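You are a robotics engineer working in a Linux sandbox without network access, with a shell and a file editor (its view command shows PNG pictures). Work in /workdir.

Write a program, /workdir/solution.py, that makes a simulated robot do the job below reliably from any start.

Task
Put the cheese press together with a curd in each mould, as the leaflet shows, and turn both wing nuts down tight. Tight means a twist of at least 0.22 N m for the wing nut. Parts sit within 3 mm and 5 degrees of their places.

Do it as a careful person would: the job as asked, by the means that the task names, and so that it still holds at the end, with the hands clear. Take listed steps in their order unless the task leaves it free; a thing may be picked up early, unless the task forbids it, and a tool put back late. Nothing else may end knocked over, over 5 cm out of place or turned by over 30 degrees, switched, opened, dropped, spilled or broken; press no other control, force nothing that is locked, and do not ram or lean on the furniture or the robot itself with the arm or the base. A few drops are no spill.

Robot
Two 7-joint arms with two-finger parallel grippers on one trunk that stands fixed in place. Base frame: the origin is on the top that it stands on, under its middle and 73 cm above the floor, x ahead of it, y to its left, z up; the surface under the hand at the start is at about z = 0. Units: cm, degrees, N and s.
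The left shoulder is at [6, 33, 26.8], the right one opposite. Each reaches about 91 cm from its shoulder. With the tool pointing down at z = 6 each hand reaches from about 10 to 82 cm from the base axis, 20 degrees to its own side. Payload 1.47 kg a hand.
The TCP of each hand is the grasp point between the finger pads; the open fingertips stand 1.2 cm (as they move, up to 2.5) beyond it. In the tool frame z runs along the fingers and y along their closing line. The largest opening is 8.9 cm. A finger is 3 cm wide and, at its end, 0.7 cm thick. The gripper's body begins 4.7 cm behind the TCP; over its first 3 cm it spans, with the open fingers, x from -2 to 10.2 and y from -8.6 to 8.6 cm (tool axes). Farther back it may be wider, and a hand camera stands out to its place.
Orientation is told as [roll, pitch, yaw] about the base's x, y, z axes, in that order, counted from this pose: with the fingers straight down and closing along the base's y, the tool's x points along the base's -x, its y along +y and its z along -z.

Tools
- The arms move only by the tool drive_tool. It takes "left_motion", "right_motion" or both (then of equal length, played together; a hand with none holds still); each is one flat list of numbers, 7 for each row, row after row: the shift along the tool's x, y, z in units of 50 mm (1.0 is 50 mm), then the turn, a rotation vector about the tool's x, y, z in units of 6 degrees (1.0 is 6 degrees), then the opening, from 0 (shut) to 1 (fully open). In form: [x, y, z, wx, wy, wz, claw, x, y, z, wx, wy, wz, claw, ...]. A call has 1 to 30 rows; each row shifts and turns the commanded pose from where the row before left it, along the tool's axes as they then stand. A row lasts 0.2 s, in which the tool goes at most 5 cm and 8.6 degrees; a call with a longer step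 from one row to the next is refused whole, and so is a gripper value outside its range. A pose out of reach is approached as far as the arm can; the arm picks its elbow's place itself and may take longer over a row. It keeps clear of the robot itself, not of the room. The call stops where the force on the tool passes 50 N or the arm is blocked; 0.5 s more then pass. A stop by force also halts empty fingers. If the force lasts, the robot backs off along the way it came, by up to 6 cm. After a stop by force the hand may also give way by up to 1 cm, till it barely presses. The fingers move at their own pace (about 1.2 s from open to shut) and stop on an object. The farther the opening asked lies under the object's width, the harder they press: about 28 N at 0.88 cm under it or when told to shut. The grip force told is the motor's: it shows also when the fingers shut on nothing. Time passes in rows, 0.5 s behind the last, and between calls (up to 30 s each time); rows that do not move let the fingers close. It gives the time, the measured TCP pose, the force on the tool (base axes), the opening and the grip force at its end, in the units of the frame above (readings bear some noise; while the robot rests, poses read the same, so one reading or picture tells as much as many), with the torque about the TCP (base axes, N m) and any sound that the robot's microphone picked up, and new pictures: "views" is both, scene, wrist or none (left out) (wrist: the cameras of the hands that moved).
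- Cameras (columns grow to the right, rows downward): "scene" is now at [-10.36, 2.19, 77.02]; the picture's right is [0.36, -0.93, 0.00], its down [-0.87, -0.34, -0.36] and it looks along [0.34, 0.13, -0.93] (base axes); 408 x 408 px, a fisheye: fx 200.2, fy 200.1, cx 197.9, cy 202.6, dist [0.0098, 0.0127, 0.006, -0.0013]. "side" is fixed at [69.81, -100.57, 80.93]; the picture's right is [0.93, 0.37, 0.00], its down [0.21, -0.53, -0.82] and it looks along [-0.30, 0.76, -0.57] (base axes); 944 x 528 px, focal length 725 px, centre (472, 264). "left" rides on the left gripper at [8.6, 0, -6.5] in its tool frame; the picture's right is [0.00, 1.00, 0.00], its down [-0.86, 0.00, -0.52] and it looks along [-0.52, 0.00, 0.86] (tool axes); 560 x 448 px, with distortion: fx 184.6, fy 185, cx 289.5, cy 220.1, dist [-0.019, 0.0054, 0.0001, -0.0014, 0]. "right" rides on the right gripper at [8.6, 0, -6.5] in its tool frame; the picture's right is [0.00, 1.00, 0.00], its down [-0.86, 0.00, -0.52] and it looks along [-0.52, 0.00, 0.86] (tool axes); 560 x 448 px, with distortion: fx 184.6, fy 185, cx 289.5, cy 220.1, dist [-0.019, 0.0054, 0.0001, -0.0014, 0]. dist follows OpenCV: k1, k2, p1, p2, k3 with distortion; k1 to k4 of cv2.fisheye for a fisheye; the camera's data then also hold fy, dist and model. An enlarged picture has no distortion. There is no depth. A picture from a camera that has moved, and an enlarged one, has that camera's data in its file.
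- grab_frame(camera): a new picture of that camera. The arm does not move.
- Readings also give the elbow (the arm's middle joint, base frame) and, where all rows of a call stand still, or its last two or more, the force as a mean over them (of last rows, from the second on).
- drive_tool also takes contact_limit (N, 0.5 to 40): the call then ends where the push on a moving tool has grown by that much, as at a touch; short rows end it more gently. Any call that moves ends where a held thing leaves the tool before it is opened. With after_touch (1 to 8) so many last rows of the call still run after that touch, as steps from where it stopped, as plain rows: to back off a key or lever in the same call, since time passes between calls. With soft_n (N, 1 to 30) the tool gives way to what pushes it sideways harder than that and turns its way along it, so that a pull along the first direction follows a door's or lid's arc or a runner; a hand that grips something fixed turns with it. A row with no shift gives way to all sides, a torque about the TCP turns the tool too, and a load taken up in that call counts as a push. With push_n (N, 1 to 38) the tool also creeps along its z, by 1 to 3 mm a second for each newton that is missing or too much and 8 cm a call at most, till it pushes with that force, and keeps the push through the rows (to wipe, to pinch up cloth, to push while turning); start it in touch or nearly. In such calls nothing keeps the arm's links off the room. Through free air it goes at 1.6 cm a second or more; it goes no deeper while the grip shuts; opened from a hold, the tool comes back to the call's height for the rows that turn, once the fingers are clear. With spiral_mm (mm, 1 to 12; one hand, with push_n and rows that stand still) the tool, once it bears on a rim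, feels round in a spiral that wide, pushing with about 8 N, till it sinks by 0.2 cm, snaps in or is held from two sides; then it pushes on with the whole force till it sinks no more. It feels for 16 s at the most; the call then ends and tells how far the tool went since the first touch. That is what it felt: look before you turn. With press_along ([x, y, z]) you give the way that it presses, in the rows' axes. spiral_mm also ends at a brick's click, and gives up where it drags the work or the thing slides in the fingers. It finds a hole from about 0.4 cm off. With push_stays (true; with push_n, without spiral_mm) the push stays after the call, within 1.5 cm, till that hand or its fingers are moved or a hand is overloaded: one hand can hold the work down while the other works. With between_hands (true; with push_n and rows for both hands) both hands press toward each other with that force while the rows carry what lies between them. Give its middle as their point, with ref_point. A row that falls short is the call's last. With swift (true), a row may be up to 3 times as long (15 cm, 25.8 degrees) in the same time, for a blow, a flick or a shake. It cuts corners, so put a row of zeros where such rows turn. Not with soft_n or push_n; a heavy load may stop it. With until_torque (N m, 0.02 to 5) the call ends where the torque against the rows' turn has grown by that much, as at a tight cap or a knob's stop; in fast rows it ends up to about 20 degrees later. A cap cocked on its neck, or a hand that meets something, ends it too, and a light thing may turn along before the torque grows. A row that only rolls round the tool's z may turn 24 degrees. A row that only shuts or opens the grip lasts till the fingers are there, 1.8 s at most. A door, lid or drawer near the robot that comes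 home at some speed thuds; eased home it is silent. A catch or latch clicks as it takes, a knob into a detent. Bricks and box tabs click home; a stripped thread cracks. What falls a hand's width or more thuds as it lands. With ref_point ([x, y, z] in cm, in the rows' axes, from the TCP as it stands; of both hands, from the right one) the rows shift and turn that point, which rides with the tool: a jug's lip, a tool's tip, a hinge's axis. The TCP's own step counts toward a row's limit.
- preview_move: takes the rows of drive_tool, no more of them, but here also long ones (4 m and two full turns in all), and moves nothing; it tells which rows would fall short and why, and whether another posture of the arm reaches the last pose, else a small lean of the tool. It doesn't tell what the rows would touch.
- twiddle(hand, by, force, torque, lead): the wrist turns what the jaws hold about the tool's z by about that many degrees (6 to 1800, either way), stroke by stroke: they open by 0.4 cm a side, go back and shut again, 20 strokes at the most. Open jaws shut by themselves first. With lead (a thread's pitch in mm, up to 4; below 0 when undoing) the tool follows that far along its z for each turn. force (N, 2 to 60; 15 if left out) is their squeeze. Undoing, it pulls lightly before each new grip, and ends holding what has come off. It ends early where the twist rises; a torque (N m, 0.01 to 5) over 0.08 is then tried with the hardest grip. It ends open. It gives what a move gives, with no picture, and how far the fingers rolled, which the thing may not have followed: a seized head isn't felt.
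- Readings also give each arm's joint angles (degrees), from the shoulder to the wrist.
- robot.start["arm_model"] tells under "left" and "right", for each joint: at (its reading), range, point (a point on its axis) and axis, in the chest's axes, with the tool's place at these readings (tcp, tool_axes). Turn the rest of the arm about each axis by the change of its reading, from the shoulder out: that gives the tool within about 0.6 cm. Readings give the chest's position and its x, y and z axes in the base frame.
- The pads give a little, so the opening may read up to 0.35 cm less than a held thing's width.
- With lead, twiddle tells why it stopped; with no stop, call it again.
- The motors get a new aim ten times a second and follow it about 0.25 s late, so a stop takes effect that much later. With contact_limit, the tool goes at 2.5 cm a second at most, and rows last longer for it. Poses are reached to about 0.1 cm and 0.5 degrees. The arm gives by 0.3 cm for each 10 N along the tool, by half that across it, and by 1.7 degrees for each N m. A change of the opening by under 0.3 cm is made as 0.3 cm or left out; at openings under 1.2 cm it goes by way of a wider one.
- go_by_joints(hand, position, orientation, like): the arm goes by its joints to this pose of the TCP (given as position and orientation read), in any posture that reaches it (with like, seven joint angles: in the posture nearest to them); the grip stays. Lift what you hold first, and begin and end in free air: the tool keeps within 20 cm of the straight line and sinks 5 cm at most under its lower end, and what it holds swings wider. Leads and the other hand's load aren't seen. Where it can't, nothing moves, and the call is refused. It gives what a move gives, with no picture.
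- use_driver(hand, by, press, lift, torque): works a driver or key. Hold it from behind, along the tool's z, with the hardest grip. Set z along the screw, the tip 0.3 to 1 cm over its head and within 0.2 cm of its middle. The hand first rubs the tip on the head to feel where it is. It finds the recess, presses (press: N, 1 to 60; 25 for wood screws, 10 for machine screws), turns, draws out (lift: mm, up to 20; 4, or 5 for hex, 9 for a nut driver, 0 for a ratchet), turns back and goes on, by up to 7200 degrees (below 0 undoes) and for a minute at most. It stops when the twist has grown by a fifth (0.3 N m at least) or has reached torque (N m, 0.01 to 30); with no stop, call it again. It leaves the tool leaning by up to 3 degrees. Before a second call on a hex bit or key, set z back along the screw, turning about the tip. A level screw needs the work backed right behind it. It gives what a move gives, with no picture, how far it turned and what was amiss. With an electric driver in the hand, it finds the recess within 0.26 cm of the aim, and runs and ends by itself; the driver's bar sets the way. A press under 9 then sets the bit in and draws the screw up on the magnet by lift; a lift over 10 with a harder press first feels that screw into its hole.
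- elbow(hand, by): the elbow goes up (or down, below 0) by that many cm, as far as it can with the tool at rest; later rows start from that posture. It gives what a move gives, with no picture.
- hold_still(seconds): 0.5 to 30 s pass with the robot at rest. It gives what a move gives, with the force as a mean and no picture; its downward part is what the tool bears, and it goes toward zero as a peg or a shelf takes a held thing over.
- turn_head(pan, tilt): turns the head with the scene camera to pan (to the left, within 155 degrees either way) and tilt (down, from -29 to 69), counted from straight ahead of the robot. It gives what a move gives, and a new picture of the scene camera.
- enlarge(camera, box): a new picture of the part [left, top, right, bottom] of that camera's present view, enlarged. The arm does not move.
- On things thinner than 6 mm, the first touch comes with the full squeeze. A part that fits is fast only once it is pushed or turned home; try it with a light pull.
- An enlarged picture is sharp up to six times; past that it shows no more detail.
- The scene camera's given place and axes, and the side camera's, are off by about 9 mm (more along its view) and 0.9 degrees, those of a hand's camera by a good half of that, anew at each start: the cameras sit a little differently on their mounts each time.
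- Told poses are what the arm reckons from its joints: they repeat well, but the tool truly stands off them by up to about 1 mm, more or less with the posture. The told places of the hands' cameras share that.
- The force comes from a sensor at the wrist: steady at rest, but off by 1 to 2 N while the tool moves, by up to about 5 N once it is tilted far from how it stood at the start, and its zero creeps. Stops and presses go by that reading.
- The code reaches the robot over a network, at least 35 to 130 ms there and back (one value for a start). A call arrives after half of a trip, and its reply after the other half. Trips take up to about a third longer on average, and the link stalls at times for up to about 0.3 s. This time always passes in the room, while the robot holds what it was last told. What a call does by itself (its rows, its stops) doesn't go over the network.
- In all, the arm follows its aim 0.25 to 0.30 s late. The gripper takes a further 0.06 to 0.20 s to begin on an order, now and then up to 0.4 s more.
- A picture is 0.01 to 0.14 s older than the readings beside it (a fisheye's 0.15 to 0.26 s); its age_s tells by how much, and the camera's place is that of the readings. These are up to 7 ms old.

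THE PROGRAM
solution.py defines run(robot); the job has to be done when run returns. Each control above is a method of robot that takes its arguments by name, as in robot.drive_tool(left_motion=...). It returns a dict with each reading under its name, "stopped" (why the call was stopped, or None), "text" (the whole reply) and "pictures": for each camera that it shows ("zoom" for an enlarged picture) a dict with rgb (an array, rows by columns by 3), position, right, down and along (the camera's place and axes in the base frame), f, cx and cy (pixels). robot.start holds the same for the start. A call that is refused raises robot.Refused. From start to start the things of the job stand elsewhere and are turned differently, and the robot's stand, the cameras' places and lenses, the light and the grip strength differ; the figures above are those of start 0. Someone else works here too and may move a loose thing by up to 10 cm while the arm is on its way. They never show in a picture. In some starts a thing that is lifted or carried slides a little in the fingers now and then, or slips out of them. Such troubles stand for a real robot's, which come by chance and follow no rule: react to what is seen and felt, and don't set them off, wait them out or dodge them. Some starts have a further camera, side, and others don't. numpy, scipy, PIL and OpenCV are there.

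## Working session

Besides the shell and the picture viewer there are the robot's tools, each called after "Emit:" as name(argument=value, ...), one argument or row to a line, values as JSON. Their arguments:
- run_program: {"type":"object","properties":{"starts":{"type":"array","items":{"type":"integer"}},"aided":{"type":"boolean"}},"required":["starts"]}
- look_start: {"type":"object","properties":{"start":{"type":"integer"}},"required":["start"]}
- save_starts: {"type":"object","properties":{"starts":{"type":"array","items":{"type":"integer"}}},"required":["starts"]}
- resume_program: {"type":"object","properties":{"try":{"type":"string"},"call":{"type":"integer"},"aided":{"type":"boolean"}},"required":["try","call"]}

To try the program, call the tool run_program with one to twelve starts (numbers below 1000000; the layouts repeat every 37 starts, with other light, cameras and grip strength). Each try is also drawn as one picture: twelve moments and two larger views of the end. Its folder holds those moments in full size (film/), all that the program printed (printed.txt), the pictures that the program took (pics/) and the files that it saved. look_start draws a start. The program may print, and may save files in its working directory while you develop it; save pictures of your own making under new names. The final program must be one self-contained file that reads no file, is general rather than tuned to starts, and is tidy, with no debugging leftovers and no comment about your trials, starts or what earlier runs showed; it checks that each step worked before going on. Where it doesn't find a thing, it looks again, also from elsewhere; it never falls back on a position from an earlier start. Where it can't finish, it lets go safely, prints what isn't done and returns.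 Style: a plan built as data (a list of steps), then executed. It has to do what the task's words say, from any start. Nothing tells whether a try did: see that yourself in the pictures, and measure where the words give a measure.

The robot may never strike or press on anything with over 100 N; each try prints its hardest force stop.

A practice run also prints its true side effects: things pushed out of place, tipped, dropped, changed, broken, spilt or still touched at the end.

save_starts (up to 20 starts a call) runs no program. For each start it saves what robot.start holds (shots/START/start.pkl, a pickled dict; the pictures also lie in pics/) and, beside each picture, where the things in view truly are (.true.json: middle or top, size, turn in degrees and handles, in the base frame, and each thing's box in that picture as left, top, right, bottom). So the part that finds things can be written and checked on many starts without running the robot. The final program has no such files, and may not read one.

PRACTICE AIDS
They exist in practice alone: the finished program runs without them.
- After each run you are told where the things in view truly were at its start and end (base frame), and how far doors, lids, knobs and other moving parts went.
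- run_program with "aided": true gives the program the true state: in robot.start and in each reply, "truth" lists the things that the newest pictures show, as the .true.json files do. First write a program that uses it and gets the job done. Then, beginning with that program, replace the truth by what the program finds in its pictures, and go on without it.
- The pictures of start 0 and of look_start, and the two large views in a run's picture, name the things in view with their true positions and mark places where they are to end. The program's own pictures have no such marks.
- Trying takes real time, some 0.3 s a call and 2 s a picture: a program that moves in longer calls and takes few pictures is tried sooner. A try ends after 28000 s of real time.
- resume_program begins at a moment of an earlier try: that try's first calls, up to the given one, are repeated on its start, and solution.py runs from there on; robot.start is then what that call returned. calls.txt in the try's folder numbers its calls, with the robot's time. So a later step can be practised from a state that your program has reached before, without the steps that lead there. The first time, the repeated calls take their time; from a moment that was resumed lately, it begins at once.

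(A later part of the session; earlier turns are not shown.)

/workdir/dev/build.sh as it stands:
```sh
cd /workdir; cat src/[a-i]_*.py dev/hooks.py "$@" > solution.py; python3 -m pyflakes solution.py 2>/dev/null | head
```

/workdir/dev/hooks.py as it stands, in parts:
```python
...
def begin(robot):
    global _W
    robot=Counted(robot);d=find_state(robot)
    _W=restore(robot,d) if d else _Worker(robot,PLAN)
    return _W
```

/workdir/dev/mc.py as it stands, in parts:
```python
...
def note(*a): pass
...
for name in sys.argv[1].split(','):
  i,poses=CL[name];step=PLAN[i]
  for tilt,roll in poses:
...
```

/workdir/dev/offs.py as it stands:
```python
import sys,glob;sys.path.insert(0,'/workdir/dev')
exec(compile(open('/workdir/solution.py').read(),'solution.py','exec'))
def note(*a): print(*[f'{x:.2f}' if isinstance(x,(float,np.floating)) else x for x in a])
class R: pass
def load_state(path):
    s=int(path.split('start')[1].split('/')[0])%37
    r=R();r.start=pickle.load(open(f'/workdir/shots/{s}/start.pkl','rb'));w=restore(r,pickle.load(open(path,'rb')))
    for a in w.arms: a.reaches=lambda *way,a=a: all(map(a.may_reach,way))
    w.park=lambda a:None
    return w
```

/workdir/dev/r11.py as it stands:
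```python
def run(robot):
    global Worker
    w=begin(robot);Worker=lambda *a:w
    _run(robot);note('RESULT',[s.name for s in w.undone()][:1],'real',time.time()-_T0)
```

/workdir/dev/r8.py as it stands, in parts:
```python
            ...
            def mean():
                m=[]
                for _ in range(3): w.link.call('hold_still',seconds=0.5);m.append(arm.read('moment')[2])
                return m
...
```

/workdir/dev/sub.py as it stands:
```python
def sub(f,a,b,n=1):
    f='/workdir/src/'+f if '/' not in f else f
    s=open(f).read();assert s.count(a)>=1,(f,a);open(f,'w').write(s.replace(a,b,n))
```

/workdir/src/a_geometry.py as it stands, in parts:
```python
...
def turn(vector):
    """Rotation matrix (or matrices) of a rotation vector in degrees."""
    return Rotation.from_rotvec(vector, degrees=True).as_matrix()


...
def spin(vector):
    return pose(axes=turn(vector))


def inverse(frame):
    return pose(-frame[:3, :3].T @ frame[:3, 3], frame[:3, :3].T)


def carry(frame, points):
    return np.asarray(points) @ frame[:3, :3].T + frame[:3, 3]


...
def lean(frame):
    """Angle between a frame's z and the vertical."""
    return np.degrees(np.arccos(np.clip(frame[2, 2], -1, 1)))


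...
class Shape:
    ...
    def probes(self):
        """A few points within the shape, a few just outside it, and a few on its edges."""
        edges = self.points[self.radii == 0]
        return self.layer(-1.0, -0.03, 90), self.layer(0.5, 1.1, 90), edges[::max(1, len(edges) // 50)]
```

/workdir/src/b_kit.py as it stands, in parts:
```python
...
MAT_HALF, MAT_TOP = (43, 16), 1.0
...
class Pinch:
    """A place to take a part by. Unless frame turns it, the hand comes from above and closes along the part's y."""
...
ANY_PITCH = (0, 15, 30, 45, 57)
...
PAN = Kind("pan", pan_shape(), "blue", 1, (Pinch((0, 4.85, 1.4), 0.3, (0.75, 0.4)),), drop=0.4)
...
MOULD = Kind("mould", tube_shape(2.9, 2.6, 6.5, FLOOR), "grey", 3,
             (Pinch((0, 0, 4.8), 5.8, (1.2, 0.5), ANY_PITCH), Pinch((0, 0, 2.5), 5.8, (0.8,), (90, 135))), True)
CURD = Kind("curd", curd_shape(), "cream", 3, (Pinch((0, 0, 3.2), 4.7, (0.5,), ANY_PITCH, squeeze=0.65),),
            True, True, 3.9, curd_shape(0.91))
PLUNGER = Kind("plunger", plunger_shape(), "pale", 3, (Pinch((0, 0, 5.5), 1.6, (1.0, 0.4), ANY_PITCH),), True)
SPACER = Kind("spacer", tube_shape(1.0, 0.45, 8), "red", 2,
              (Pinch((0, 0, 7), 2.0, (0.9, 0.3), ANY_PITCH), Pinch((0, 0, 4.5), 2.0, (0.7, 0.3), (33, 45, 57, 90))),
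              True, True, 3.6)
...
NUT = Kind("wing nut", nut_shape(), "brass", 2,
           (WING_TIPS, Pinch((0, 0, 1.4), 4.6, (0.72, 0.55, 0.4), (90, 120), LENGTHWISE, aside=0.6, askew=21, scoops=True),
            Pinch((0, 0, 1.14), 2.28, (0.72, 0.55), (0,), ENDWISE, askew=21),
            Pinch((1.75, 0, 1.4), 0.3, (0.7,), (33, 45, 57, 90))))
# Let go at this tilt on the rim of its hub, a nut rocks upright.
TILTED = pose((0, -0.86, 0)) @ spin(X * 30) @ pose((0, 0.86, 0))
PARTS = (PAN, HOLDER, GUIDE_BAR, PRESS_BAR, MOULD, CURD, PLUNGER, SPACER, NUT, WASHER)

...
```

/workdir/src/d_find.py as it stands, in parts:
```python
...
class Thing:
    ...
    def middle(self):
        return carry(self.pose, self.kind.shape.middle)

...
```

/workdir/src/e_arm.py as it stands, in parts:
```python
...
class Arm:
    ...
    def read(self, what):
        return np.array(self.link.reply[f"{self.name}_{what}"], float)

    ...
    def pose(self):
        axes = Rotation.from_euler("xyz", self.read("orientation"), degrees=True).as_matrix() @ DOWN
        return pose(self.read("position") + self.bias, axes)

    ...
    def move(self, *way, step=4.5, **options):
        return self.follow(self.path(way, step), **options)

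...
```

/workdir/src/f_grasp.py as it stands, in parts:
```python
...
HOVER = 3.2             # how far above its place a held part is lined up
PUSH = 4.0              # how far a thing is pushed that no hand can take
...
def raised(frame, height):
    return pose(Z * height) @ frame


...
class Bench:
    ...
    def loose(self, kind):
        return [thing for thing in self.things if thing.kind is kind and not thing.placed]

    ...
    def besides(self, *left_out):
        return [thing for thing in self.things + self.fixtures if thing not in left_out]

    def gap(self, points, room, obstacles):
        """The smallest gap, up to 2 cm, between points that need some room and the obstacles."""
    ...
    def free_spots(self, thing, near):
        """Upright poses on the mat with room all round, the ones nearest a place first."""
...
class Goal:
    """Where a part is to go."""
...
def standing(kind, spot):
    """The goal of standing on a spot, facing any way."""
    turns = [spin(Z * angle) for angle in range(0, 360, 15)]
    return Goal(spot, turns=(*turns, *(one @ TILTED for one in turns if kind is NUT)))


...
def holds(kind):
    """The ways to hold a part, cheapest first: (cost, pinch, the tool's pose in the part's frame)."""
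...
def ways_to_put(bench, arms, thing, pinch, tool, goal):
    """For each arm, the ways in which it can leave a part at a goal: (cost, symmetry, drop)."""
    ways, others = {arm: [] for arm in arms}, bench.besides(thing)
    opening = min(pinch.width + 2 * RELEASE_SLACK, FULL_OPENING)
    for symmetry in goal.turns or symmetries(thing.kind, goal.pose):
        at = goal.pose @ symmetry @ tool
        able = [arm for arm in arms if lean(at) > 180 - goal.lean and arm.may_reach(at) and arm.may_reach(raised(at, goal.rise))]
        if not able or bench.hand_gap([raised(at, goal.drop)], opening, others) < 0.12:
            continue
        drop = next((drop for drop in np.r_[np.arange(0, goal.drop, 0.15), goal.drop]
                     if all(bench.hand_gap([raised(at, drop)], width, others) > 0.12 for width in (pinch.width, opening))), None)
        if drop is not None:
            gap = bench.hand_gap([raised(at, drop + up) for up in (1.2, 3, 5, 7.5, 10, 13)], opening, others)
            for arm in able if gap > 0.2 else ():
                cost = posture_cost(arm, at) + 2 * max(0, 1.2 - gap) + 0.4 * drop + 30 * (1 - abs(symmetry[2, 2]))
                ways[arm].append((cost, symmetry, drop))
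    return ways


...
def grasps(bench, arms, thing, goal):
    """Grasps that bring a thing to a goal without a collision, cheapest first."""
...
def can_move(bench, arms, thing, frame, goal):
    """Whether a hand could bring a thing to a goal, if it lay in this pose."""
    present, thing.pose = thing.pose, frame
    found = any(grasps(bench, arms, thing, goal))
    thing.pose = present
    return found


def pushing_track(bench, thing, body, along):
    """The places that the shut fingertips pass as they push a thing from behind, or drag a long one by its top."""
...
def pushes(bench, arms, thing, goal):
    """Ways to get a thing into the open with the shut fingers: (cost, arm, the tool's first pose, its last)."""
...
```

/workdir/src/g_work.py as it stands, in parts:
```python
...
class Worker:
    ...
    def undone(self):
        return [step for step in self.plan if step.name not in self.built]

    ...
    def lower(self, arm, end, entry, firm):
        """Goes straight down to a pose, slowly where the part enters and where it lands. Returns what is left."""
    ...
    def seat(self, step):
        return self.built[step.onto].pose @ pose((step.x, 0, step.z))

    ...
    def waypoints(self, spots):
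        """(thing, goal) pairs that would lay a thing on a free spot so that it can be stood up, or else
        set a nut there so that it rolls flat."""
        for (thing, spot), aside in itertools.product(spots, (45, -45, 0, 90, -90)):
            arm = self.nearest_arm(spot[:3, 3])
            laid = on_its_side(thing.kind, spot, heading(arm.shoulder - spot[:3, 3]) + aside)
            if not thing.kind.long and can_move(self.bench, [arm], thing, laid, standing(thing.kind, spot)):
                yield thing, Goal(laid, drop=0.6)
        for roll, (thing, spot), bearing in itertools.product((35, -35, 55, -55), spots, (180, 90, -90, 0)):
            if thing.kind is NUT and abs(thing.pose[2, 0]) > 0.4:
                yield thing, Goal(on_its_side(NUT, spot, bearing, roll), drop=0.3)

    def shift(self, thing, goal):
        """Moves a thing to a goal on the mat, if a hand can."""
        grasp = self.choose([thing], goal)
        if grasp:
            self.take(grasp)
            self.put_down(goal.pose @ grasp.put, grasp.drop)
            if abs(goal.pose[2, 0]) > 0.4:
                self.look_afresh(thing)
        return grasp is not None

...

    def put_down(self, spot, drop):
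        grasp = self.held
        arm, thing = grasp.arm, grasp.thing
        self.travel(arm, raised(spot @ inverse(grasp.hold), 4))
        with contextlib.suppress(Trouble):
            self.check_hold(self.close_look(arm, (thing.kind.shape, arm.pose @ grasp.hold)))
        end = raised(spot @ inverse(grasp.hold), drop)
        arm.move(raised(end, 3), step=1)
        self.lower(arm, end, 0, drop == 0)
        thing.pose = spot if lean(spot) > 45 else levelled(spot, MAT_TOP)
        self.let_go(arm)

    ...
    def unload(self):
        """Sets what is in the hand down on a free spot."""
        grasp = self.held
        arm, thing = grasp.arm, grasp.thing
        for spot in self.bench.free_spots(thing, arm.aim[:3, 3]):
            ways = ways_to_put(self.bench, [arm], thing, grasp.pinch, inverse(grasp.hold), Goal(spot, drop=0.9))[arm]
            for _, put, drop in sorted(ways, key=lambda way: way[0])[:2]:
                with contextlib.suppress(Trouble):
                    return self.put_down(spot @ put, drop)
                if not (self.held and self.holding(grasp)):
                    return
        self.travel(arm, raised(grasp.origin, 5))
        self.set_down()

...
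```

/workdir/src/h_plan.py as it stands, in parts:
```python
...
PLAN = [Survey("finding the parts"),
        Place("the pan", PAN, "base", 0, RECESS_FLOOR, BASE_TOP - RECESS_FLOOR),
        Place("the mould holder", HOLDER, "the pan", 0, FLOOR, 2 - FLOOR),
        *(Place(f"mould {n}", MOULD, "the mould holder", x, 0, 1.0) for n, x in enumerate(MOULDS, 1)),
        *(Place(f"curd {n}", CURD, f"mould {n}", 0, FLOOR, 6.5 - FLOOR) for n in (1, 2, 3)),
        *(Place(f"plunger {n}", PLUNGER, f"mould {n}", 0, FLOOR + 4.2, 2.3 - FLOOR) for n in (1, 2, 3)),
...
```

```bash
cd /workdir; sed -i 's/step=PLAN\[i\]/step=PLAN[i+1]/' dev/mc.py; (python3 dev/mc.py "wing nut,mould" > /tmp/a.txt 2>&1 &  python3 dev/mc.py "plunger,spacer,curd" > /tmp/b.txt 2>&1; wait); cat /tmp/a.txt /tmp/b.txt
```

```text
wing nut 90 18 s1 s1 s1 l0.00_s2 s1 s1 s1 FAIL0(-18,31;-167;gap1.5) s1 s1 21
wing nut 122 0 l0.45_s2 l0.45_s2 pl0.45_s3 l0.45_s2 l0.45_s2 pl0.15_s3 l0.45_s2 l0.45_s2 FAIL0(-20,22;131;gap2.0) l0.45_s2 66
wing nut 180 0 FAIL0(-19,32;-66;gap2.0) FAIL0(-1,-23;-3;gap2.0) ps2 ps2 pl0.00_s3 ps2 ps2 ps2 ps2 pl0.00_s3 114
mould 90 0 l0.00_s2 l0.00_1 0 l0.00_s2 0 0 0 s1 l0.00_1 l0.00_1 15
mould 180 0 l0.60_1 ppl0.60_3 l0.60_1 l0.60_1 l0.00_1 pppl0.00_4 pl0.60_2 pppppppLOOP l0.60_1 l0.60_1 40
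plunger 106.5 0 0 0 0 pp2 ppFAIL2(-12,35;-69;gap2.0) pppppppLOOP 0 0 FAIL0(-0,-19;152;gap0.5) pppppppLOOP 57
spacer 90 0 0 0 0 0 l0.00_1 0 0 0 0 0 17
curd 90 0 pps3 ps2 0 0 0 l0.00_1 0 0 0 0 34
```

```bash
cd /workdir; python3 - <<'E'
exec(open('dev/sub.py').read())
sub('b_kit.py','''# Let go at this tilt on the rim of its hub, a nut rocks upright.
TILTED = pose((0, -0.86, 0)) @ spin(X * 30) @ pose((0, 0.86, 0))
''','')
sub('b_kit.py','''"pale", 3, (Pinch((0, 0, 5.5), 1.6, (1.0, 0.4), ANY_PITCH),), True)''','''"pale", 3,
               (Pinch((0, 0, 5.5), 1.6, (1.0, 0.4), ANY_PITCH), Pinch((0, 0, 4.2), 1.6, (0.7, 0.3), (75, 90, 105))), True)''')
sub('f_grasp.py','''    """The goal of standing on a spot, facing any way."""
    turns = [spin(Z * angle) for angle in range(0, 360, 15)]
    return Goal(spot, turns=(*turns, *(one @ TILTED for one in turns if kind is NUT)))
''','''    """The goal of standing on a spot, facing any way. A squat part may be let go tilted, as it rocks upright."""
    corners = kind.shape.corners
    foot = corners[corners[:, 2] < 0.05, 1].max()
    tilted = pose(-Y * foot) @ spin(X * 30) @ pose(Y * foot)
    turns = [spin(Z * angle) for angle in range(0, 360, 15)]
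    squat = foot > 0.65 * kind.shape.middle[2] and not kind.long
    return Goal(spot, turns=(*turns, *(one @ tilted for one in turns if squat)))
''')
sub('f_grasp.py','''+ 2 * max(0, 1.2 - gap) + 0.4 * drop + 30 * (1 - abs(symmetry[2, 2]))
                ways[arm].append((cost, symmetry, drop))''','''+ 2 * max(0, 1.2 - gap) + 1.5 * drop / (goal.drop + 0.1)
                ways[arm].append((cost + 30 * (1 - abs(symmetry[2, 2])), symmetry, drop))''')
sub('g_work.py','self.put_down(goal.pose @ grasp.put, grasp.drop)','self.put_down(goal.pose @ grasp.put)')
sub('g_work.py','''    def put_down(self, spot, drop):
        grasp = self.held''','''    def put_down(self, spot):
        """Lowers what is in the hand onto the mat, until it or a finger touches."""
        grasp = self.held''')
sub('g_work.py','''        end = raised(spot @ inverse(grasp.hold), drop)
        arm.move(raised(end, 3), step=1)
        self.lower(arm, end, 0, drop == 0)''','''        end = spot @ inverse(grasp.hold)
        arm.move(raised(end, 3), step=1)
        self.lower(arm, end, 0.6, True)''')
sub('g_work.py','''            for _, put, drop in sorted(ways, key=lambda way: way[0])[:2]:
                with contextlib.suppress(Trouble):
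                    return self.put_down(spot @ put, drop)''','''            for _, put, _ in sorted(ways, key=lambda way: way[0])[:2]:
                with contextlib.suppress(Trouble):
                    return self.put_down(spot @ put)''')
E
bash dev/build.sh dev/r11.py; (timeout 500 python3 dev/mc.py "wing nut" > /tmp/a.txt 2>&1 &  timeout 500 python3 dev/mc.py "plunger,mould,curd" > /tmp/b.txt 2>&1; wait); cat /tmp/a.txt /tmp/b.txt
```

```text
wing nut 90 18 s1 s1 s1 l0.00_s2 s1 s1 s1 FAIL0(-18,31;-167;gap1.5) s1 s1 23
wing nut 122 0 l0.45_s2 l0.45_s2 pl0.15_s3 l0.15_s2 l0.45_s2 pl0.15_s3 l0.15_s2 l0.45_s2 FAIL0(-20,22;131;gap2.0) l0.45_s2 69
wing nut 180 0 FAIL0(-19,32;-66;gap2.0) FAIL0(-1,-23;-3;gap2.0) ps2 ps2 pl0.00_s3 ps2 ps2 ps2 ps2 pl0.00_s3 120
plunger 106.5 0 0 0 0 l0.00_1 l0.00_1 l0.00_1 0 0 FAIL0(-0,-19;152;gap0.5) l0.00_1 15
mould 90 0 0 l0.00_1 s1 l0.00_s2 l0.00_1 0 l0.00_s2 0 0 0 19
mould 180 0 l0.00_1 l0.00_1 l0.00_1 l0.00_1 ppl0.60_3 l0.00_1 l0.60_1 l0.00_1 pppl0.00_4 pl0.60_2 44
curd 90 0 0 pp2 s1 0 0 0 0 0 ps2 0 32
```

```bash
cd /workdir; python3 - <<'E'
exec(open('dev/sub.py').read())
sub('f_grasp.py','''    tilted = pose(-Y * foot) @ spin(X * 30) @ pose(Y * foot)
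''','''    axis = spin(kind.pinches[0].frame)[:3, 1]
    rim = pose(np.cross(axis, Z) * foot)
    tilted = rim @ spin(axis * 30) @ inverse(rim)
''')
E
bash dev/build.sh dev/r11.py; cat > /tmp/t3.py <<'E'
exec(open('/workdir/dev/offs.py').read())
w=load_state('/workdir/runs/034_start12/state_t499.pkl');b=w.bench
print([(t.kind.name) for t in b.things if not t.placed])
nut=Thing(NUT,pose((43.2,-27.9,0),turn(Z*30)@turn(X*121))@pose(-NUT.shape.middle));nut.pose=raised(nut.pose,1-carry(nut.pose,NUT.shape.corners)[:,2].min());b.things.append(nut)
for c,p,t in holds(NUT):
    if p.scoops: print(round(c,2),inverse(t)[:3,3],round(lean(t)),end=' | ')
print()
spots=[(nut,s) for s in b.free_spots(nut,nut.middle)]
for th,goal in itertools.islice(w.waypoints(spots),3):
    for g in itertools.islice(grasps(b,w.arms,nut,goal),8): print(g.arm.name,round(g.cost,2),g.hold[:3,3],round(lean(g.tool)),round(lean(goal.pose@g.put@inverse(g.hold))),g.drop)
    print()
for k in(NUT,PLUNGER,MOULD,CURD,SPACER):
    t=standing(k,np.eye(4)).turns;print(k.name,len(t),carry(t[-1],k.shape.corners)[:,2].min())
E
python3 /tmp/t3.py;  timeout 500 python3 dev/mc.py "plunger,mould"
```

```text
['wing nut']
7.4 [-1.4  0.   1.6] 90 | 7.4 [-1.4 -0.   1.6] 90 | 7.4 [1.4 0.  1.6] 90 | 7.4 [1.4 0.  1.6] 90 | 7.7 [-0.8  0.   1.6] 90 | 7.7 [-2.   0.   1.6] 90 | 7.7 [-0.8  0.   1.6] 90 | 7.7 [-2.   0.   1.6] 90 | 7.7 [2.  0.  1.6] 90 | 7.7 [0.8 0.  1.6] 90 | 7.7 [ 2.  -0.   1.6] 90 | 7.7 [ 0.8 -0.   1.6] 90 | 8.0 [-1.4   0.    1.77] 90 | 8.0 [-1.4  -0.    1.77] 90 | 8.0 [1.4  0.   1.77] 90 | 8.0 [1.4  0.   1.77] 90 | 8.3 [-0.8   0.    1.77] 90 | 8.3 [-2.    0.    1.77] 90 | 8.3 [-0.8   0.    1.77] 90 | 8.3 [-2.    0.    1.77] 90 | 8.3 [2.   0.   1.77] 90 | 8.3 [0.8  0.   1.77] 90 | 8.3 [ 2.   -0.    1.77] 90 | 8.3 [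 0.8  -0.    1.77] 90 | 8.6 [-1.4   0.    1.92] 90 | 8.6 [-1.4   0.    1.92] 90 | 8.6 [1.4  0.   1.92] 90 | 8.6 [ 1.4  -0.    1.92] 90 | 8.9 [-0.8   0.    1.92] 90 | 8.9 [-2.    0.    1.92] 90 | 8.9 [-0.8  -0.    1.92] 90 | 8.9 [-2.    0.    1.92] 90 | 8.9 [2.   0.   1.92] 90 | 8.9 [0.8  0.   1.92] 90 | 8.9 [ 2.   -0.    1.92] 90 | 8.9 [0.8  0.   1.92] 90 | 9.2 [1.21 0.   0.9 ] 60 | 9.2 [1.21 0.   0.9 ] 60 | 9.2 [-1.21  0.    0.9 ] 60 | 9.2 [-1.21 -0.    0.9 ] 60 | 9.5 [1.81 0.   0.9 ] 60 | 9.5 [0.61 0.   0.9 ] 60 | 9.5 [1.81 0.   0.9 ] 60 | 9.5 [0.61 0.   0.9 ] 60 | 9.5 [-0.61  0.    0.9 ] 60 | 9.5 [-1.81  0.    0.9 ] 60 | 9.5 [-0.61 -0.    0.9 ] 60 | 9.5 [-1.81 -0.    0.9 ] 60 | 9.8 [1.21 0.   1.07] 60 | 9.8 [1.21 0.   1.07] 60 | 9.8 [-1.21  0.    1.07] 60 | 9.8 [-1.21 -0.    1.07] 60 | 10.1 [1.81 0.   1.07] 60 | 10.1 [0.61 0.   1.07] 60 | 10.1 [1.81 0.   1.07] 60 | 10.1 [0.61 0.   1.07] 60 | 10.1 [-0.61  0.    1.07] 60 | 10.1 [-1.81  0.    1.07] 60 | 10.1 [-0.61 -0.    1.07] 60 | 10.1 [-1.81 -0.    1.07] 60 | 10.4 [1.21 0.   1.22] 60 | 10.4 [1.21 0.   1.22] 60 | 10.4 [-1.21  0.    1.22] 60 | 10.4 [-1.21 -0.    1.22] 60 | 10.7 [1.81 0.   1.22] 60 | 10.7 [0.61 0.   1.22] 60 | 10.7 [1.81 0.   1.22] 60 | 10.7 [ 0.61 -0.    1.22] 60 | 10.7 [-0.61  0.    1.22] 60 | 10.7 [-1.81  0.    1.22] 60 | 10.7 [-0.61  0.    1.22] 60 | 10.7 [-1.81 -0.    1.22] 60 | 

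right 12.77 [-1.21 -0.    1.07] 179 150 0.44999999999999996
right 12.85 [-1.21  0.    1.07] 179 150 0.44999999999999996
right 13.3 [-1.21 -0.    1.22] 179 150 0.44999999999999996
right 13.37 [-1.21  0.    1.22] 179 150 0.44999999999999996
right 13.92 [-1.81 -0.    1.22] 179 150 0.15
right 14.0 [-1.81  0.    1.22] 179 150 0.15


wing nut 48 0.0
plunger 48 0.0
mould 48 0.0
curd 48 0.017320508075688745
spacer 24 0.0
plunger 106.5 0 0 0 0 s1 s1 s1 0 0 FAIL0(-0,-19;152;gap0.5) s1 13
mould 90 0 0 l0.00_1 s1 l0.00_s2 l0.00_1 0 l0.00_s2 0 0 0 18
mould 180 0 l0.00_1 l0.00_1 l0.00_1 l0.00_1 ppl0.60_3 l0.00_1 l0.60_1 l0.00_1 pppl0.00_4 pl0.60_2 46
```

```bash
cd /workdir; python3 - <<'E'
exec(open('dev/sub.py').read())
sub('g_work.py','yield thing, Goal(laid, drop=0.6)','yield thing, Goal(laid, drop=0.15 if thing.kind is NUT else 0.6)')
E
cat dev/r11.py; cat > dev/r13.py <<'E'
# resume and do only a few steps
_r=run
def run(robot):
    global Worker
    w=begin(robot);Worker=lambda *a:w
    k=PLAN.index(w.undone()[0]);PLAN[k+STEPS:]=[]
    _run(robot);note('RESULT',[s.name for s in w.undone()][:1],'real',time.time()-_T0)
STEPS=2
E
bash dev/build.sh dev/r13.py; grep -n "^7[6-9] \|^8[0-1] " runs/034_start11/calls.txt; grep -n "^53[0-4] " runs/034_start12/calls.txt
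```

```text
def run(robot):
    global Worker
    w=begin(robot);Worker=lambda *a:w
    _run(robot);note('RESULT',[s.name for s in w.undone()][:1],'real',time.time()-_T0)
76:76 126.0 s enlarge
77:77 127.9 s drive_tool
78:78 131.2 s drive_tool
79:79 132.8 s drive_tool
80:80 134.4 s hold_still
81:81 134.5 s preview_move
530:530 780.0 s drive_tool
531:531 781.2 s drive_tool
532:532 782.6 s drive_tool
533:533 783.8 s drive_tool
534:534 785.4 s preview_move
```

Emit:
resume_program(
  try="034_start11",
  call=92,
)

```text
start 11: the program ran to its end; ended at 832 s after 444 calls; force stops 0; side effects: none; picture: runs/035_start11/film.png
truly, at the start (base frame, cm): blue whey pan middle [21.0, 39.5, 2.0], turned -90.0 degrees; mould holder middle [33.8, 39.5, 2.7], turned -90.0 degrees; cheese mould middle [10.0, -11.0, 3.3], turned -44.0 degrees; curd round middle [28.2, -13.0, 3.1], turned -90.0 degrees; wooden plunger middle [36.5, -13.0, 4.6], turned -90.0 degrees; cheese mould middle [19.5, -21.5, 4.3], turned -90.0 degrees; curd round middle [28.2, -21.5, 3.1], turned -90.0 degrees; wooden plunger middle [38.3, -20.3, 4.6], turned 139.0 degrees; cheese mould middle [17.7, -33.8, 4.3], turned 96.0 degrees; curd round middle [26.2, -29.3, 3.1], turned 2.0 degrees; wooden plunger middle [47.9, -35.7, 4.1], turned -137.0 degrees; pale guide bar middle [18.5, 9.0, 1.7], turned -90.0 degrees; dark press bar middle [42.5, 9.0, 1.9], turned -90.0 degrees; red spacer middle [43.0, 36.0, 5.0], turned -90.0 degrees; thick washer middle [43.0, 48.0, 2.1], turned -90.0 degrees; red spacer middle [41.1, 29.6, 5.0], turned 53.0 degrees
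truly, at the end (base frame, cm): blue whey pan middle [21.0, 39.5, 2.0], turned -90.0 degrees; mould holder middle [31.4, 41.4, 2.7], turned -91.0 degrees; cheese mould middle [10.0, -11.0, 3.3], turned -44.0 degrees; curd round middle [28.2, -13.0, 3.1], turned -90.0 degrees; wooden plunger middle [36.5, -13.0, 4.6], turned -90.0 degrees; cheese mould middle [19.5, -21.5, 4.3], turned -90.0 degrees; curd round middle [28.2, -21.5, 3.1], turned -90.0 degrees; wooden plunger middle [38.3, -20.3, 4.6], turned 139.0 degrees; cheese mould middle [17.7, -33.8, 4.3], turned 96.0 degrees; curd round middle [26.2, -29.3, 3.1], turned 2.0 degrees; wooden plunger middle [47.8, -35.6, 4.2], turned -137.0 degrees; pale guide bar middle [18.5, 9.0, 1.7], turned -90.0 degrees; dark press bar middle [42.5, 9.0, 1.9], turned -90.0 degrees; red spacer middle [43.0, 36.0, 5.0], turned -90.0 degrees; thick washer middle [43.0, 48.0, 2.1], turned -90.0 degrees; red spacer middle [41.1, 29.6, 5.0], turned 53.0 degrees
At the pan: no hand can take the pan
At the pan: no hand can take the pan
At the pan: no hand can take the pan
At the pan: no hand can take the pan
At the pan: no hand can take the pan
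At the pan: no hand can take the pan
At the pan: no hand can take the pan
At the pan: no hand can take the pan
At the pan: no hand can take the pan
At the pan: no hand can take the pan
At the pan: no hand can take the pan
Not done: the pan, the mould holder.
```

```bash
cd /workdir; head -12 runs/035_start11/out.txt | cut -c1-200; cat > /tmp/t4.py <<'E'
exec(open('/workdir/dev/offs.py').read())
w=load_state('/workdir/runs/034_start11/state_t105.pkl');b=w.bench;pan=b.loose(PAN)[0];step=PLAN[1]
goal=Goal(w.seat(step),step.entry+HOVER,step.kind.drop);print(b.mat.pose[:3,3])
kind=PAN;thing=pan;others=b.besides(pan);body=carry(thing.pose,np.r_[kind.shape.corners,kind.shape.probes[2]])
for bearing in range(0,360,15):
    along=turn(Z*bearing)@X
    pe=(np.abs(carry(inverse(b.mat.pose),body+PUSH*along))[:,:2]-MAT_HALF).max(1)
    print(bearing,round(-pe.max(),1),round(pe.mean(),1),round(b.gap(body+np.outer((PUSH/2,PUSH),along)[:,None],0,others),2),can_move(b,w.arms,pan,pose(PUSH*along)@pan.pose,goal),pushing_track(b,pan,body,along)[0])
for c,a,s,e in pushes(b,w.arms,pan,goal): print(c,a.name,s[:3,3],e[:3,3])
E
python3 /tmp/t4.py
```

```text
   0.0 #0 resume 20.90 t105
 168.7 #118   recheck mould holder False 0.95 0.99 779
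 168.7 #118   seat the pan 0.49 0.29 182
 168.7 #118   detect pan (0.93 n784 [21 40  1] 0) (0.92 n529 [21 40  3] 180) (0.65 n779 [21 36  1] 0) (0.55 n557 [21 40  4] 171)
 168.7 #118 things [('guide bar', [18.5, 9.0, 1.7], 0), ('press bar', [42.6, 9.0, 1.9], 0), ('mould', [19.6, -21.6, 4.3], 0), ('mould', [10.1, -11.1, 3.3], 0), ('mould', [17.8, -33.9, 4.2], 0), ('curd
 168.7 #118 TROUBLE no hand can take the pan 
 168.7 #118 ===== t118
 190.0 #132   recheck spacer False 0.93 0.99 73
 190.0 #132   recheck washer False 0.88 0.90 120
 190.0 #132   recheck washer False 0.85 0.89 117
 190.0 #132   recheck mould holder False 0.95 0.97 844
 190.0 #132   seat the pan 0.51 0.28 184
[31.04  9.02 -0.  ]
0 0.7 -6.8 -0.0 False [20.97 42.91  1.6 ]
15 -0.4 -6.2 -0.32 False [20.97 42.91  1.6 ]
30 -1.3 -5.5 -0.01 False [20.97 42.91  1.6 ]
45 -2.1 -4.8 -0.02 False [20.97 42.91  1.6 ]
60 -2.8 -4.1 -0.0 False [20.97 42.91  1.6 ]
75 -3.2 -3.4 -0.0 False [20.97 42.91  1.6 ]
90 -3.3 -2.8 0.8 False [20.97 42.91  1.6 ]
105 -3.2 -2.2 1.32 True [20.97 42.91  1.6 ]
120 -2.8 -1.8 1.22 True [20.97 42.91  1.6 ]
135 -2.2 -1.5 0.35 True [20.97 42.91  1.6 ]
150 -2.5 -1.2 -0.24 True [20.97 42.91  1.6 ]
165 -2.9 -1.2 -0.51 True [20.97 42.91  1.6 ]
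180 -3.0 -1.3 -0.76 True [20.97 42.91  1.6 ]
195 -2.9 -1.6 -0.69 False [20.97 42.91  1.6 ]
210 -2.5 -2.1 -0.17 False [20.97 42.91  1.6 ]
225 -1.9 -2.7 0.0 True [20.97 42.91  1.6 ]
240 -1.0 -3.5 0.0 True [20.97 42.91  1.6 ]
255 -0.1 -4.4 -0.55 True [20.97 42.91  1.6 ]
270 1.0 -5.3 -0.55 False [20.97 42.91  1.6 ]
285 2.0 -6.1 -0.55 False [20.97 42.91  1.6 ]
300 3.0 -6.7 -0.55 False [20.97 42.91  1.6 ]
315 3.5 -7.1 -0.55 False [20.97 42.91  1.6 ]
330 2.7 -7.2 -0.15 False [20.97 42.91  1.6 ]
345 1.7 -7.1 -0.0 False [20.97 42.91  1.6 ]
-6.500340813522005 left [20.97 42.91  4.03] [18.97 46.37  4.03]
-7.04435053974737 left [20.97 42.91  4.03] [18.97 46.37  4.03]
-6.258635205296691 left [20.97 42.91  4.03] [18.14 45.74  4.03]
-6.802644931522056 left [20.97 42.91  4.03] [18.14 45.74  4.03]
```

```bash
cd /workdir; ls; ls runs | tail -5; wc -l src/*.py; grep -n -i "nudge\|preview\|no hand" runs/035_start11/out.txt | head -30
```

```text
dev
pics
runs
shots
solution.py
src
src_bak5
src_bak6
src_bak7
start0
tmp
034_start4
034_start5
034_start6
034_start9
035_start11
   192 src/a_geometry.py
   177 src/b_kit.py
   159 src/c_fit.py
   254 src/d_find.py
   189 src/e_arm.py
   264 src/f_grasp.py
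   702 src/g_work.py
    25 src/h_plan.py
    21 src/i_run.py
  1983 total
6: 168.7 #118 TROUBLE no hand can take the pan 
15: 190.0 #132 TROUBLE no hand can take the pan 
22: 211.3 #147 nudge left [20.97 39.53  2.  ] [20.97 42.88  4.03] [18.97 46.34  4.03]
36: 260.8 #178 TROUBLE no hand can take the pan 
44: 281.9 #193 nudge left [20.97 39.57  2.  ] [20.97 42.92  4.03] [18.97 46.38  4.03]
61: 331.1 #225 nudge left [20.98 39.57  2.  ] [20.98 42.92  4.03] [18.98 46.38  4.03]
75: 380.6 #257 nudge left [20.98 39.59  2.  ] [20.98 42.94  4.03] [18.98 46.4   4.03]
91: 429.4 #288 TROUBLE no hand can take the pan 
97: 450.6 #303 nudge left [20.96 39.58  2.  ] [20.96 42.93  4.03] [18.96 46.39  4.03]
112: 500.2 #334 TROUBLE no hand can take the pan 
120: 521.4 #349 nudge left [20.97 39.58  2.  ] [20.97 42.93  4.03] [18.97 46.4   4.03]
135: 570.8 #380 TROUBLE no hand can take the pan 
142: 592.0 #394 TROUBLE no hand can take the pan 
149: 613.1 #408 TROUBLE no hand can take the pan 
156: 634.4 #422 TROUBLE no hand can take the pan 
164: 655.6 #437 nudge left [20.95 39.6   2.  ] [20.95 42.95  4.03] [18.95 46.42  4.03]
178: 704.9 #468 TROUBLE no hand can take the pan 
185: 726.3 #483 nudge left [20.97 39.59  2.  ] [20.97 42.94  4.03] [18.97 46.4   4.03]
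202: 775.6 #515 nudge left [20.96 39.58  2.  ] [20.96 42.93  4.03] [18.96 46.4   4.03]
215: 825.1 #546 TROUBLE no hand can take the pan 
```

```bash
cd /workdir; cat src/f_grasp.py
```

```text
# ---------------------------------------------------------------- choosing a grasp

STANDOFF = 9.0          # how far behind a grasp the hand stops to look
HOVER = 3.2             # how far above its place a held part is lined up
PUSH = 4.0              # how far a thing is pushed that no hand can take
RELEASE_SLACK = 0.45    # how far each finger opens to let go


def raised(frame, height):
    return pose(Z * height) @ frame


def backed(frame, distance):
    return frame @ pose(-Z * distance)


class Bench:
    """What is known to be on the table."""

    def __init__(self, mat):
        self.mat = Thing(MAT, mat)
        self.fixtures = [Thing(LEAFLET, mat), Thing(MAST, pose()), *(Thing(COLUMN, pose((6, y, 0))) for y in (33, -33))]
        self.things = []

    def loose(self, kind):
        return [thing for thing in self.things if thing.kind is kind and not thing.placed]

    def missing(self, kind):
        return kind.count - sum(thing.kind is kind for thing in self.things)

    def besides(self, *left_out):
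        return [thing for thing in self.things + self.fixtures if thing not in left_out]

    def gap(self, points, room, obstacles):
        """The smallest gap, up to 2 cm, between points that need some room and the obstacles."""
        room = np.broadcast_to(room, points.shape[:-1]).ravel()
        points = points.reshape(-1, 3)
        near_low, near_high = points - room[:, None] - 2, points + room[:, None] + 2
        lowest, highest, smallest = near_low.min(0), near_high.max(0), 2.0
        for thing in obstacles:
            corners = carry(thing.pose, thing.kind.shape.corners)
            low, high = corners.min(0), corners.max(0)
            if (lowest < high).all() and (highest > low).all():
                near = ((near_low < high) & (near_high > low)).all(1)
                smallest = min(smallest, (thing.distance(points[near]) - room[near]).min(initial=2))
        return smallest

    def hand_gap(self, frames, opening, obstacles):
        """The same for the hand in some poses; below zero also if it would touch the mat or the table."""
        _, points, room = hand_model(round(opening, 1))
        points = np.array([carry(frame, points) for frame in frames])
        if (points[0, :, 2] - room - floor_under(self.mat, points[0])).min() < 0.07:
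            return -1.0
        return self.gap(points, room, obstacles)

    def free_spots(self, thing, near):
        """Upright poses on the mat with room all round, the ones nearest a place first."""
        shape, others = thing.kind.shape, self.besides(thing)
        spots = []
        for x, y in itertools.product(np.arange(-38, 39, 2.0), np.arange(-12, 13, 2.0)):
            spot = self.mat.pose @ pose((x, y, MAT_TOP))
            outline = carry(spot, shape.probes[1])
            around = spot[:3, 3] + circle(5, 0.5)
            if floor_under(self.mat, np.r_[outline, around]).all() and self.gap(np.r_[outline, around], 0, others) > 1:
                open_air = min(other.distance(spot[None, :3, 3] + Z)[0] for other in others)
                spots.append((np.linalg.norm(spot[:3, 3] - near) - 3 * min(open_air, 12), spot))
        chosen = []
        for _, spot in sorted(spots, key=lambda entry: entry[0]):
            if all(np.linalg.norm(spot[:3, 3] - other[:3, 3]) > 7 for other in chosen):
                chosen.append(spot)
        return chosen[:3]


@dataclass
class Goal:
    """Where a part is to go."""
    pose: np.ndarray
    rise: float = 6.0       # it comes down from this far above
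    drop: float = 0.6       # it may be let go this far above
    lean: float = 62.0      # the hand may lean this far
    turns: tuple = ()       # the ways in which it may be turned there, if not just those onto itself


def standing(kind, spot):
    """The goal of standing on a spot, facing any way. A squat part may be let go tilted, as it rocks upright."""
    corners = kind.shape.corners
    foot = corners[corners[:, 2] < 0.05, 1].max()
    axis = spin(kind.pinches[0].frame)[:3, 1]
    rim = pose(np.cross(axis, Z) * foot)
    tilted = rim @ spin(axis * 30) @ inverse(rim)
    turns = [spin(Z * angle) for angle in range(0, 360, 15)]
    squat = foot > 0.65 * kind.shape.middle[2] and not kind.long
    return Goal(spot, turns=(*turns, *(one @ tilted for one in turns if squat)))


@dataclass
class Grasp:
    cost: float
    arm: Arm
    thing: Thing
    pinch: Pinch
    hold: np.ndarray        # the part's pose in the tool frame
    opening: float
    taken: np.ndarray       # the turn onto itself by which the part's pose is counted when it is taken...
    put: np.ndarray         # ... and the turn of the goal by which it is put down
    drop: float
    origin: np.ndarray = None   # where the tool took it

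    @property
    def tool(self):
        """The tool's pose when it closes on the part."""
        return self.thing.pose @ unrolling(self.thing.pose, self.pinch.askew) @ self.taken @ inverse(self.hold)


@functools.cache
def holds(kind):
    """The ways to hold a part, cheapest first: (cost, pinch, the tool's pose in the part's frame)."""
    found = []
    for rank, pinch in enumerate(kind.pinches):
        for pitch in {sign * pitch for pitch in pinch.pitches for sign in (-1, 1)}:
            asides = (0, -pinch.aside, pinch.aside) if 30 < abs(pitch) <= 120 else (0,)
            for (order, depth), about, aside in itertools.product(enumerate(pinch.depths), (0, 180)[:2 - kind.round], asides):
                tool = (pose(pinch.middle) @ spin(pinch.frame) @ spin(Z * about) @ spin(Y * pitch)
                        @ pose(axes=DOWN) @ pose((aside, 0, depth - fingertip(pinch.width))))
                if kind.shape.distance(carry(tool, hand_model(round(pinch.width + 0.3, 1))[1])).min() > -0.04:
                    found.append((2 * rank + 0.06 * abs(pitch) + 0.6 * order + 0.5 * abs(aside), pinch, tool))
    return sorted(found, key=lambda entry: entry[0])


def symmetries(kind, frame):
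    """The turns of a part onto itself that are worth trying, if it stands so."""
    level = heading(frame[2, :2]) if kind.round and lean(frame) > 2 else 0
    any_way = kind.round and lean(frame) < 60
    turns = [spin(Z * (level + angle)) for angle in range(0, 360, 15 if any_way else 180)]
    if kind.flips and lean(frame) > 45:
        turns += [one @ turned_over(kind) for one in turns]
    return turns


def unrolling(frame, limit):
    """The turn about its z, up to a limit, that makes a lying part's x level."""
    roll = wrap(2 * heading((frame[2, 1], frame[2, 0]))) / 2 if 45 < lean(frame) < 135 else 0
    return spin(-Z * np.clip(roll, -limit, limit))


def posture_cost(arm, tool):
    distance, *_, tilt_x, tilt_y, twist = arm.coordinates(tool)
    folded = max(0, 25 - arm.coordinates(backed(tool, 24.7))[0])
    return 0.03 * np.hypot(tilt_x, tilt_y) + 0.6 * (twist / 150) ** 4 + (max(0, distance - 40) / 16) ** 2 + (folded / 6) ** 2


def ways_to_take(bench, arms, thing, pinch, tool):
    """For each arm, the ways in which it can close on a part with this hold: (cost, symmetry, opening)."""
    ways, others = {arm: [] for arm in arms}, bench.besides(thing)
    for symmetry in symmetries(thing.kind, thing.pose):
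        at = thing.pose @ unrolling(thing.pose, pinch.askew) @ symmetry @ tool
        able = [arm for arm in arms if lean(at) > 118 and arm.may_reach(at) and arm.may_reach(backed(at, STANDOFF))]
        if not able or bench.hand_gap([at], pinch.width, others) < 0.05:
            continue
        for slack in (0.9, 0.5):
            opening = min(pinch.width + 2 * slack, FULL_OPENING)
            approach = [backed(at, distance) for distance in (0, 1.2, 3, 6, STANDOFF)]
            gap = bench.hand_gap(approach, opening, others)
            if gap > 0.15 and bench.hand_gap(approach[:2], opening, [thing]) > 0.1:
                # Cloths and other clutter lie beside the mat, so the hand keeps to it where it can.
                off_mat = max(0, MAT.shape.distance(carry(inverse(bench.mat.pose), backed(at, 2)[:3, 3]) * [1, 1, 0]))
                cost = 2 * max(0, 1.2 - gap) + 0.9 - slack + 2 * abs(at[2, 1]) + 0.4 * off_mat
                for arm in able:
                    ways[arm].append((cost + posture_cost(arm, at), symmetry, opening))
                break
    return ways


def ways_to_put(bench, arms, thing, pinch, tool, goal):
    """For each arm, the ways in which it can leave a part at a goal: (cost, symmetry, drop)."""
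    ways, others = {arm: [] for arm in arms}, bench.besides(thing)
    opening = min(pinch.width + 2 * RELEASE_SLACK, FULL_OPENING)
    for symmetry in goal.turns or symmetries(thing.kind, goal.pose):
        at = goal.pose @ symmetry @ tool
        able = [arm for arm in arms if lean(at) > 180 - goal.lean and arm.may_reach(at) and arm.may_reach(raised(at, goal.rise))]
        if not able or bench.hand_gap([raised(at, goal.drop)], opening, others) < 0.12:
            continue
        drop = next((drop for drop in np.r_[np.arange(0, goal.drop, 0.15), goal.drop]
                     if all(bench.hand_gap([raised(at, drop)], width, others) > 0.12 for width in (pinch.width, opening))), None)
        if drop is not None:
            gap = bench.hand_gap([raised(at, drop + up) for up in (1.2, 3, 5, 7.5, 10, 13)], opening, others)
            for arm in able if gap > 0.2 else ():
                cost = posture_cost(arm, at) + 2 * max(0, 1.2 - gap) + 1.5 * drop / (goal.drop + 0.1)
                ways[arm].append((cost + 30 * (1 - abs(symmetry[2, 2])), symmetry, drop))
    return ways


def on_its_side(kind, spot, bearing, roll=0):
    """A part laid on a spot, with its top toward a bearing."""
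    frame = pose(spot[:3, 3], turn(Z * (bearing + 90)) @ turn(X * 90) @ turn(Z * roll)) @ pose(-kind.shape.middle)
    return raised(frame, spot[2, 3] - carry(frame, kind.shape.corners)[:, 2].min())


def grasps(bench, arms, thing, goal):
    """Grasps that bring a thing to a goal without a collision, cheapest first."""
    found = []
    for base_cost, pinch, tool in holds(thing.kind):
        found.sort(key=lambda grasp: grasp.cost)
        while found and found[0].cost < base_cost + 2.5:
            yield found.pop(0)
        takes = ways_to_take(bench, arms, thing, pinch, tool)
        able = [arm for arm in arms if takes[arm]]
        puts = ways_to_put(bench, able, thing, pinch, tool, goal) if able else {}
        for arm in able:
            pairs = []
            for (take_cost, taken, opening), (put_cost, put, drop) in itertools.product(takes[arm], puts[arm]):
                twist = wrap(heading((thing.pose @ taken)[:3, 1]) - heading((goal.pose @ put)[:3, 1]))
                pairs.append(Grasp(base_cost + take_cost + put_cost + abs(twist) / 400, arm, thing, pinch,
                                   inverse(tool), opening, taken, put, drop))
            found += sorted(pairs, key=lambda grasp: grasp.cost)[:12:4]
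    yield from sorted(found, key=lambda grasp: grasp.cost)


def can_move(bench, arms, thing, frame, goal):
    """Whether a hand could bring a thing to a goal, if it lay in this pose."""
    present, thing.pose = thing.pose, frame
    found = any(grasps(bench, arms, thing, goal))
    thing.pose = present
    return found


def pushing_track(bench, thing, body, along):
    """The places that the shut fingertips pass as they push a thing from behind, or drag a long one by its top."""
    if thing.kind.long:
        plumb = (thing.middle + 3.35 * thing.pose[:3, 0]) * [1, 1, 0] + np.outer(np.arange(12, 0, -0.1), Z)
        return plumb[np.argmax(thing.distance(plumb) < 0.3)] + np.outer(np.linspace(0, PUSH, 6), along)
    behind = thing.middle + along * (((body - thing.middle) @ along).min() - 1.4)
    track = behind + np.outer(np.linspace(0, PUSH + 0.75, 6), along)
    swept = track + np.outer((1.6, -1.6), np.cross(Z, along))[:, None] - 0.8 * along
    track[:, 2] = max(floor_under(bench.mat, swept).max() + 0.2, body[:, 2].max() - 1.2)
    return track


def pushes(bench, arms, thing, goal):
    """Ways to get a thing into the open with the shut fingers: (cost, arm, the tool's first pose, its last)."""
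    kind, others = thing.kind, bench.besides(thing)
    body = carry(thing.pose, np.r_[kind.shape.corners, kind.shape.probes[2]])
    on_mat = body[:, 2].min() > MAT_TOP / 2
    for bearing in range(0, 360, 15):
        along, across = (turn(Z * bearing) @ axis for axis in (X, Y))
        past_edge = (np.abs(carry(inverse(bench.mat.pose), body + PUSH * along))[:, :2] - MAT_HALF).max(1)
        room = -past_edge.max() if on_mat else past_edge.min()
        gap = bench.gap(body + np.outer((PUSH / 2, PUSH), along)[:, None], 0, others)
        if room < (-3 if kind.long else 0) or gap < 0.2 or past_edge.mean() > 8:
            continue
        if kind.long:
            merit = 10 * can_move(bench, arms, thing, pose(PUSH * along) @ thing.pose, goal)
        else:
            merit = 0.5 * min(np.ptp(body @ across) / np.ptp(body @ along), 3)
        facing = heading(thing.pose[:3, 0]) if kind.long else bearing
        track = pushing_track(bench, thing, body, along) + Z * fingertip(0)
        for arm, side in itertools.product(arms, (-90, 90)):
            frames = [pose(place, turn(Z * (facing + side)) @ DOWN) for place in track]
            down = [raised(frames[0], height) for height in (3, 6, STANDOFF)]
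            if (arm.may_reach(frames[0]) and arm.may_reach(frames[-1]) and bench.hand_gap(frames + down, 0, others) > 0.3
                    and bench.hand_gap(frames[:1] + down, 0, [thing]) > 0.1):
                yield posture_cost(arm, frames[0]) - min(room, 3) - gap - merit, arm, frames[0], frames[-1]
```

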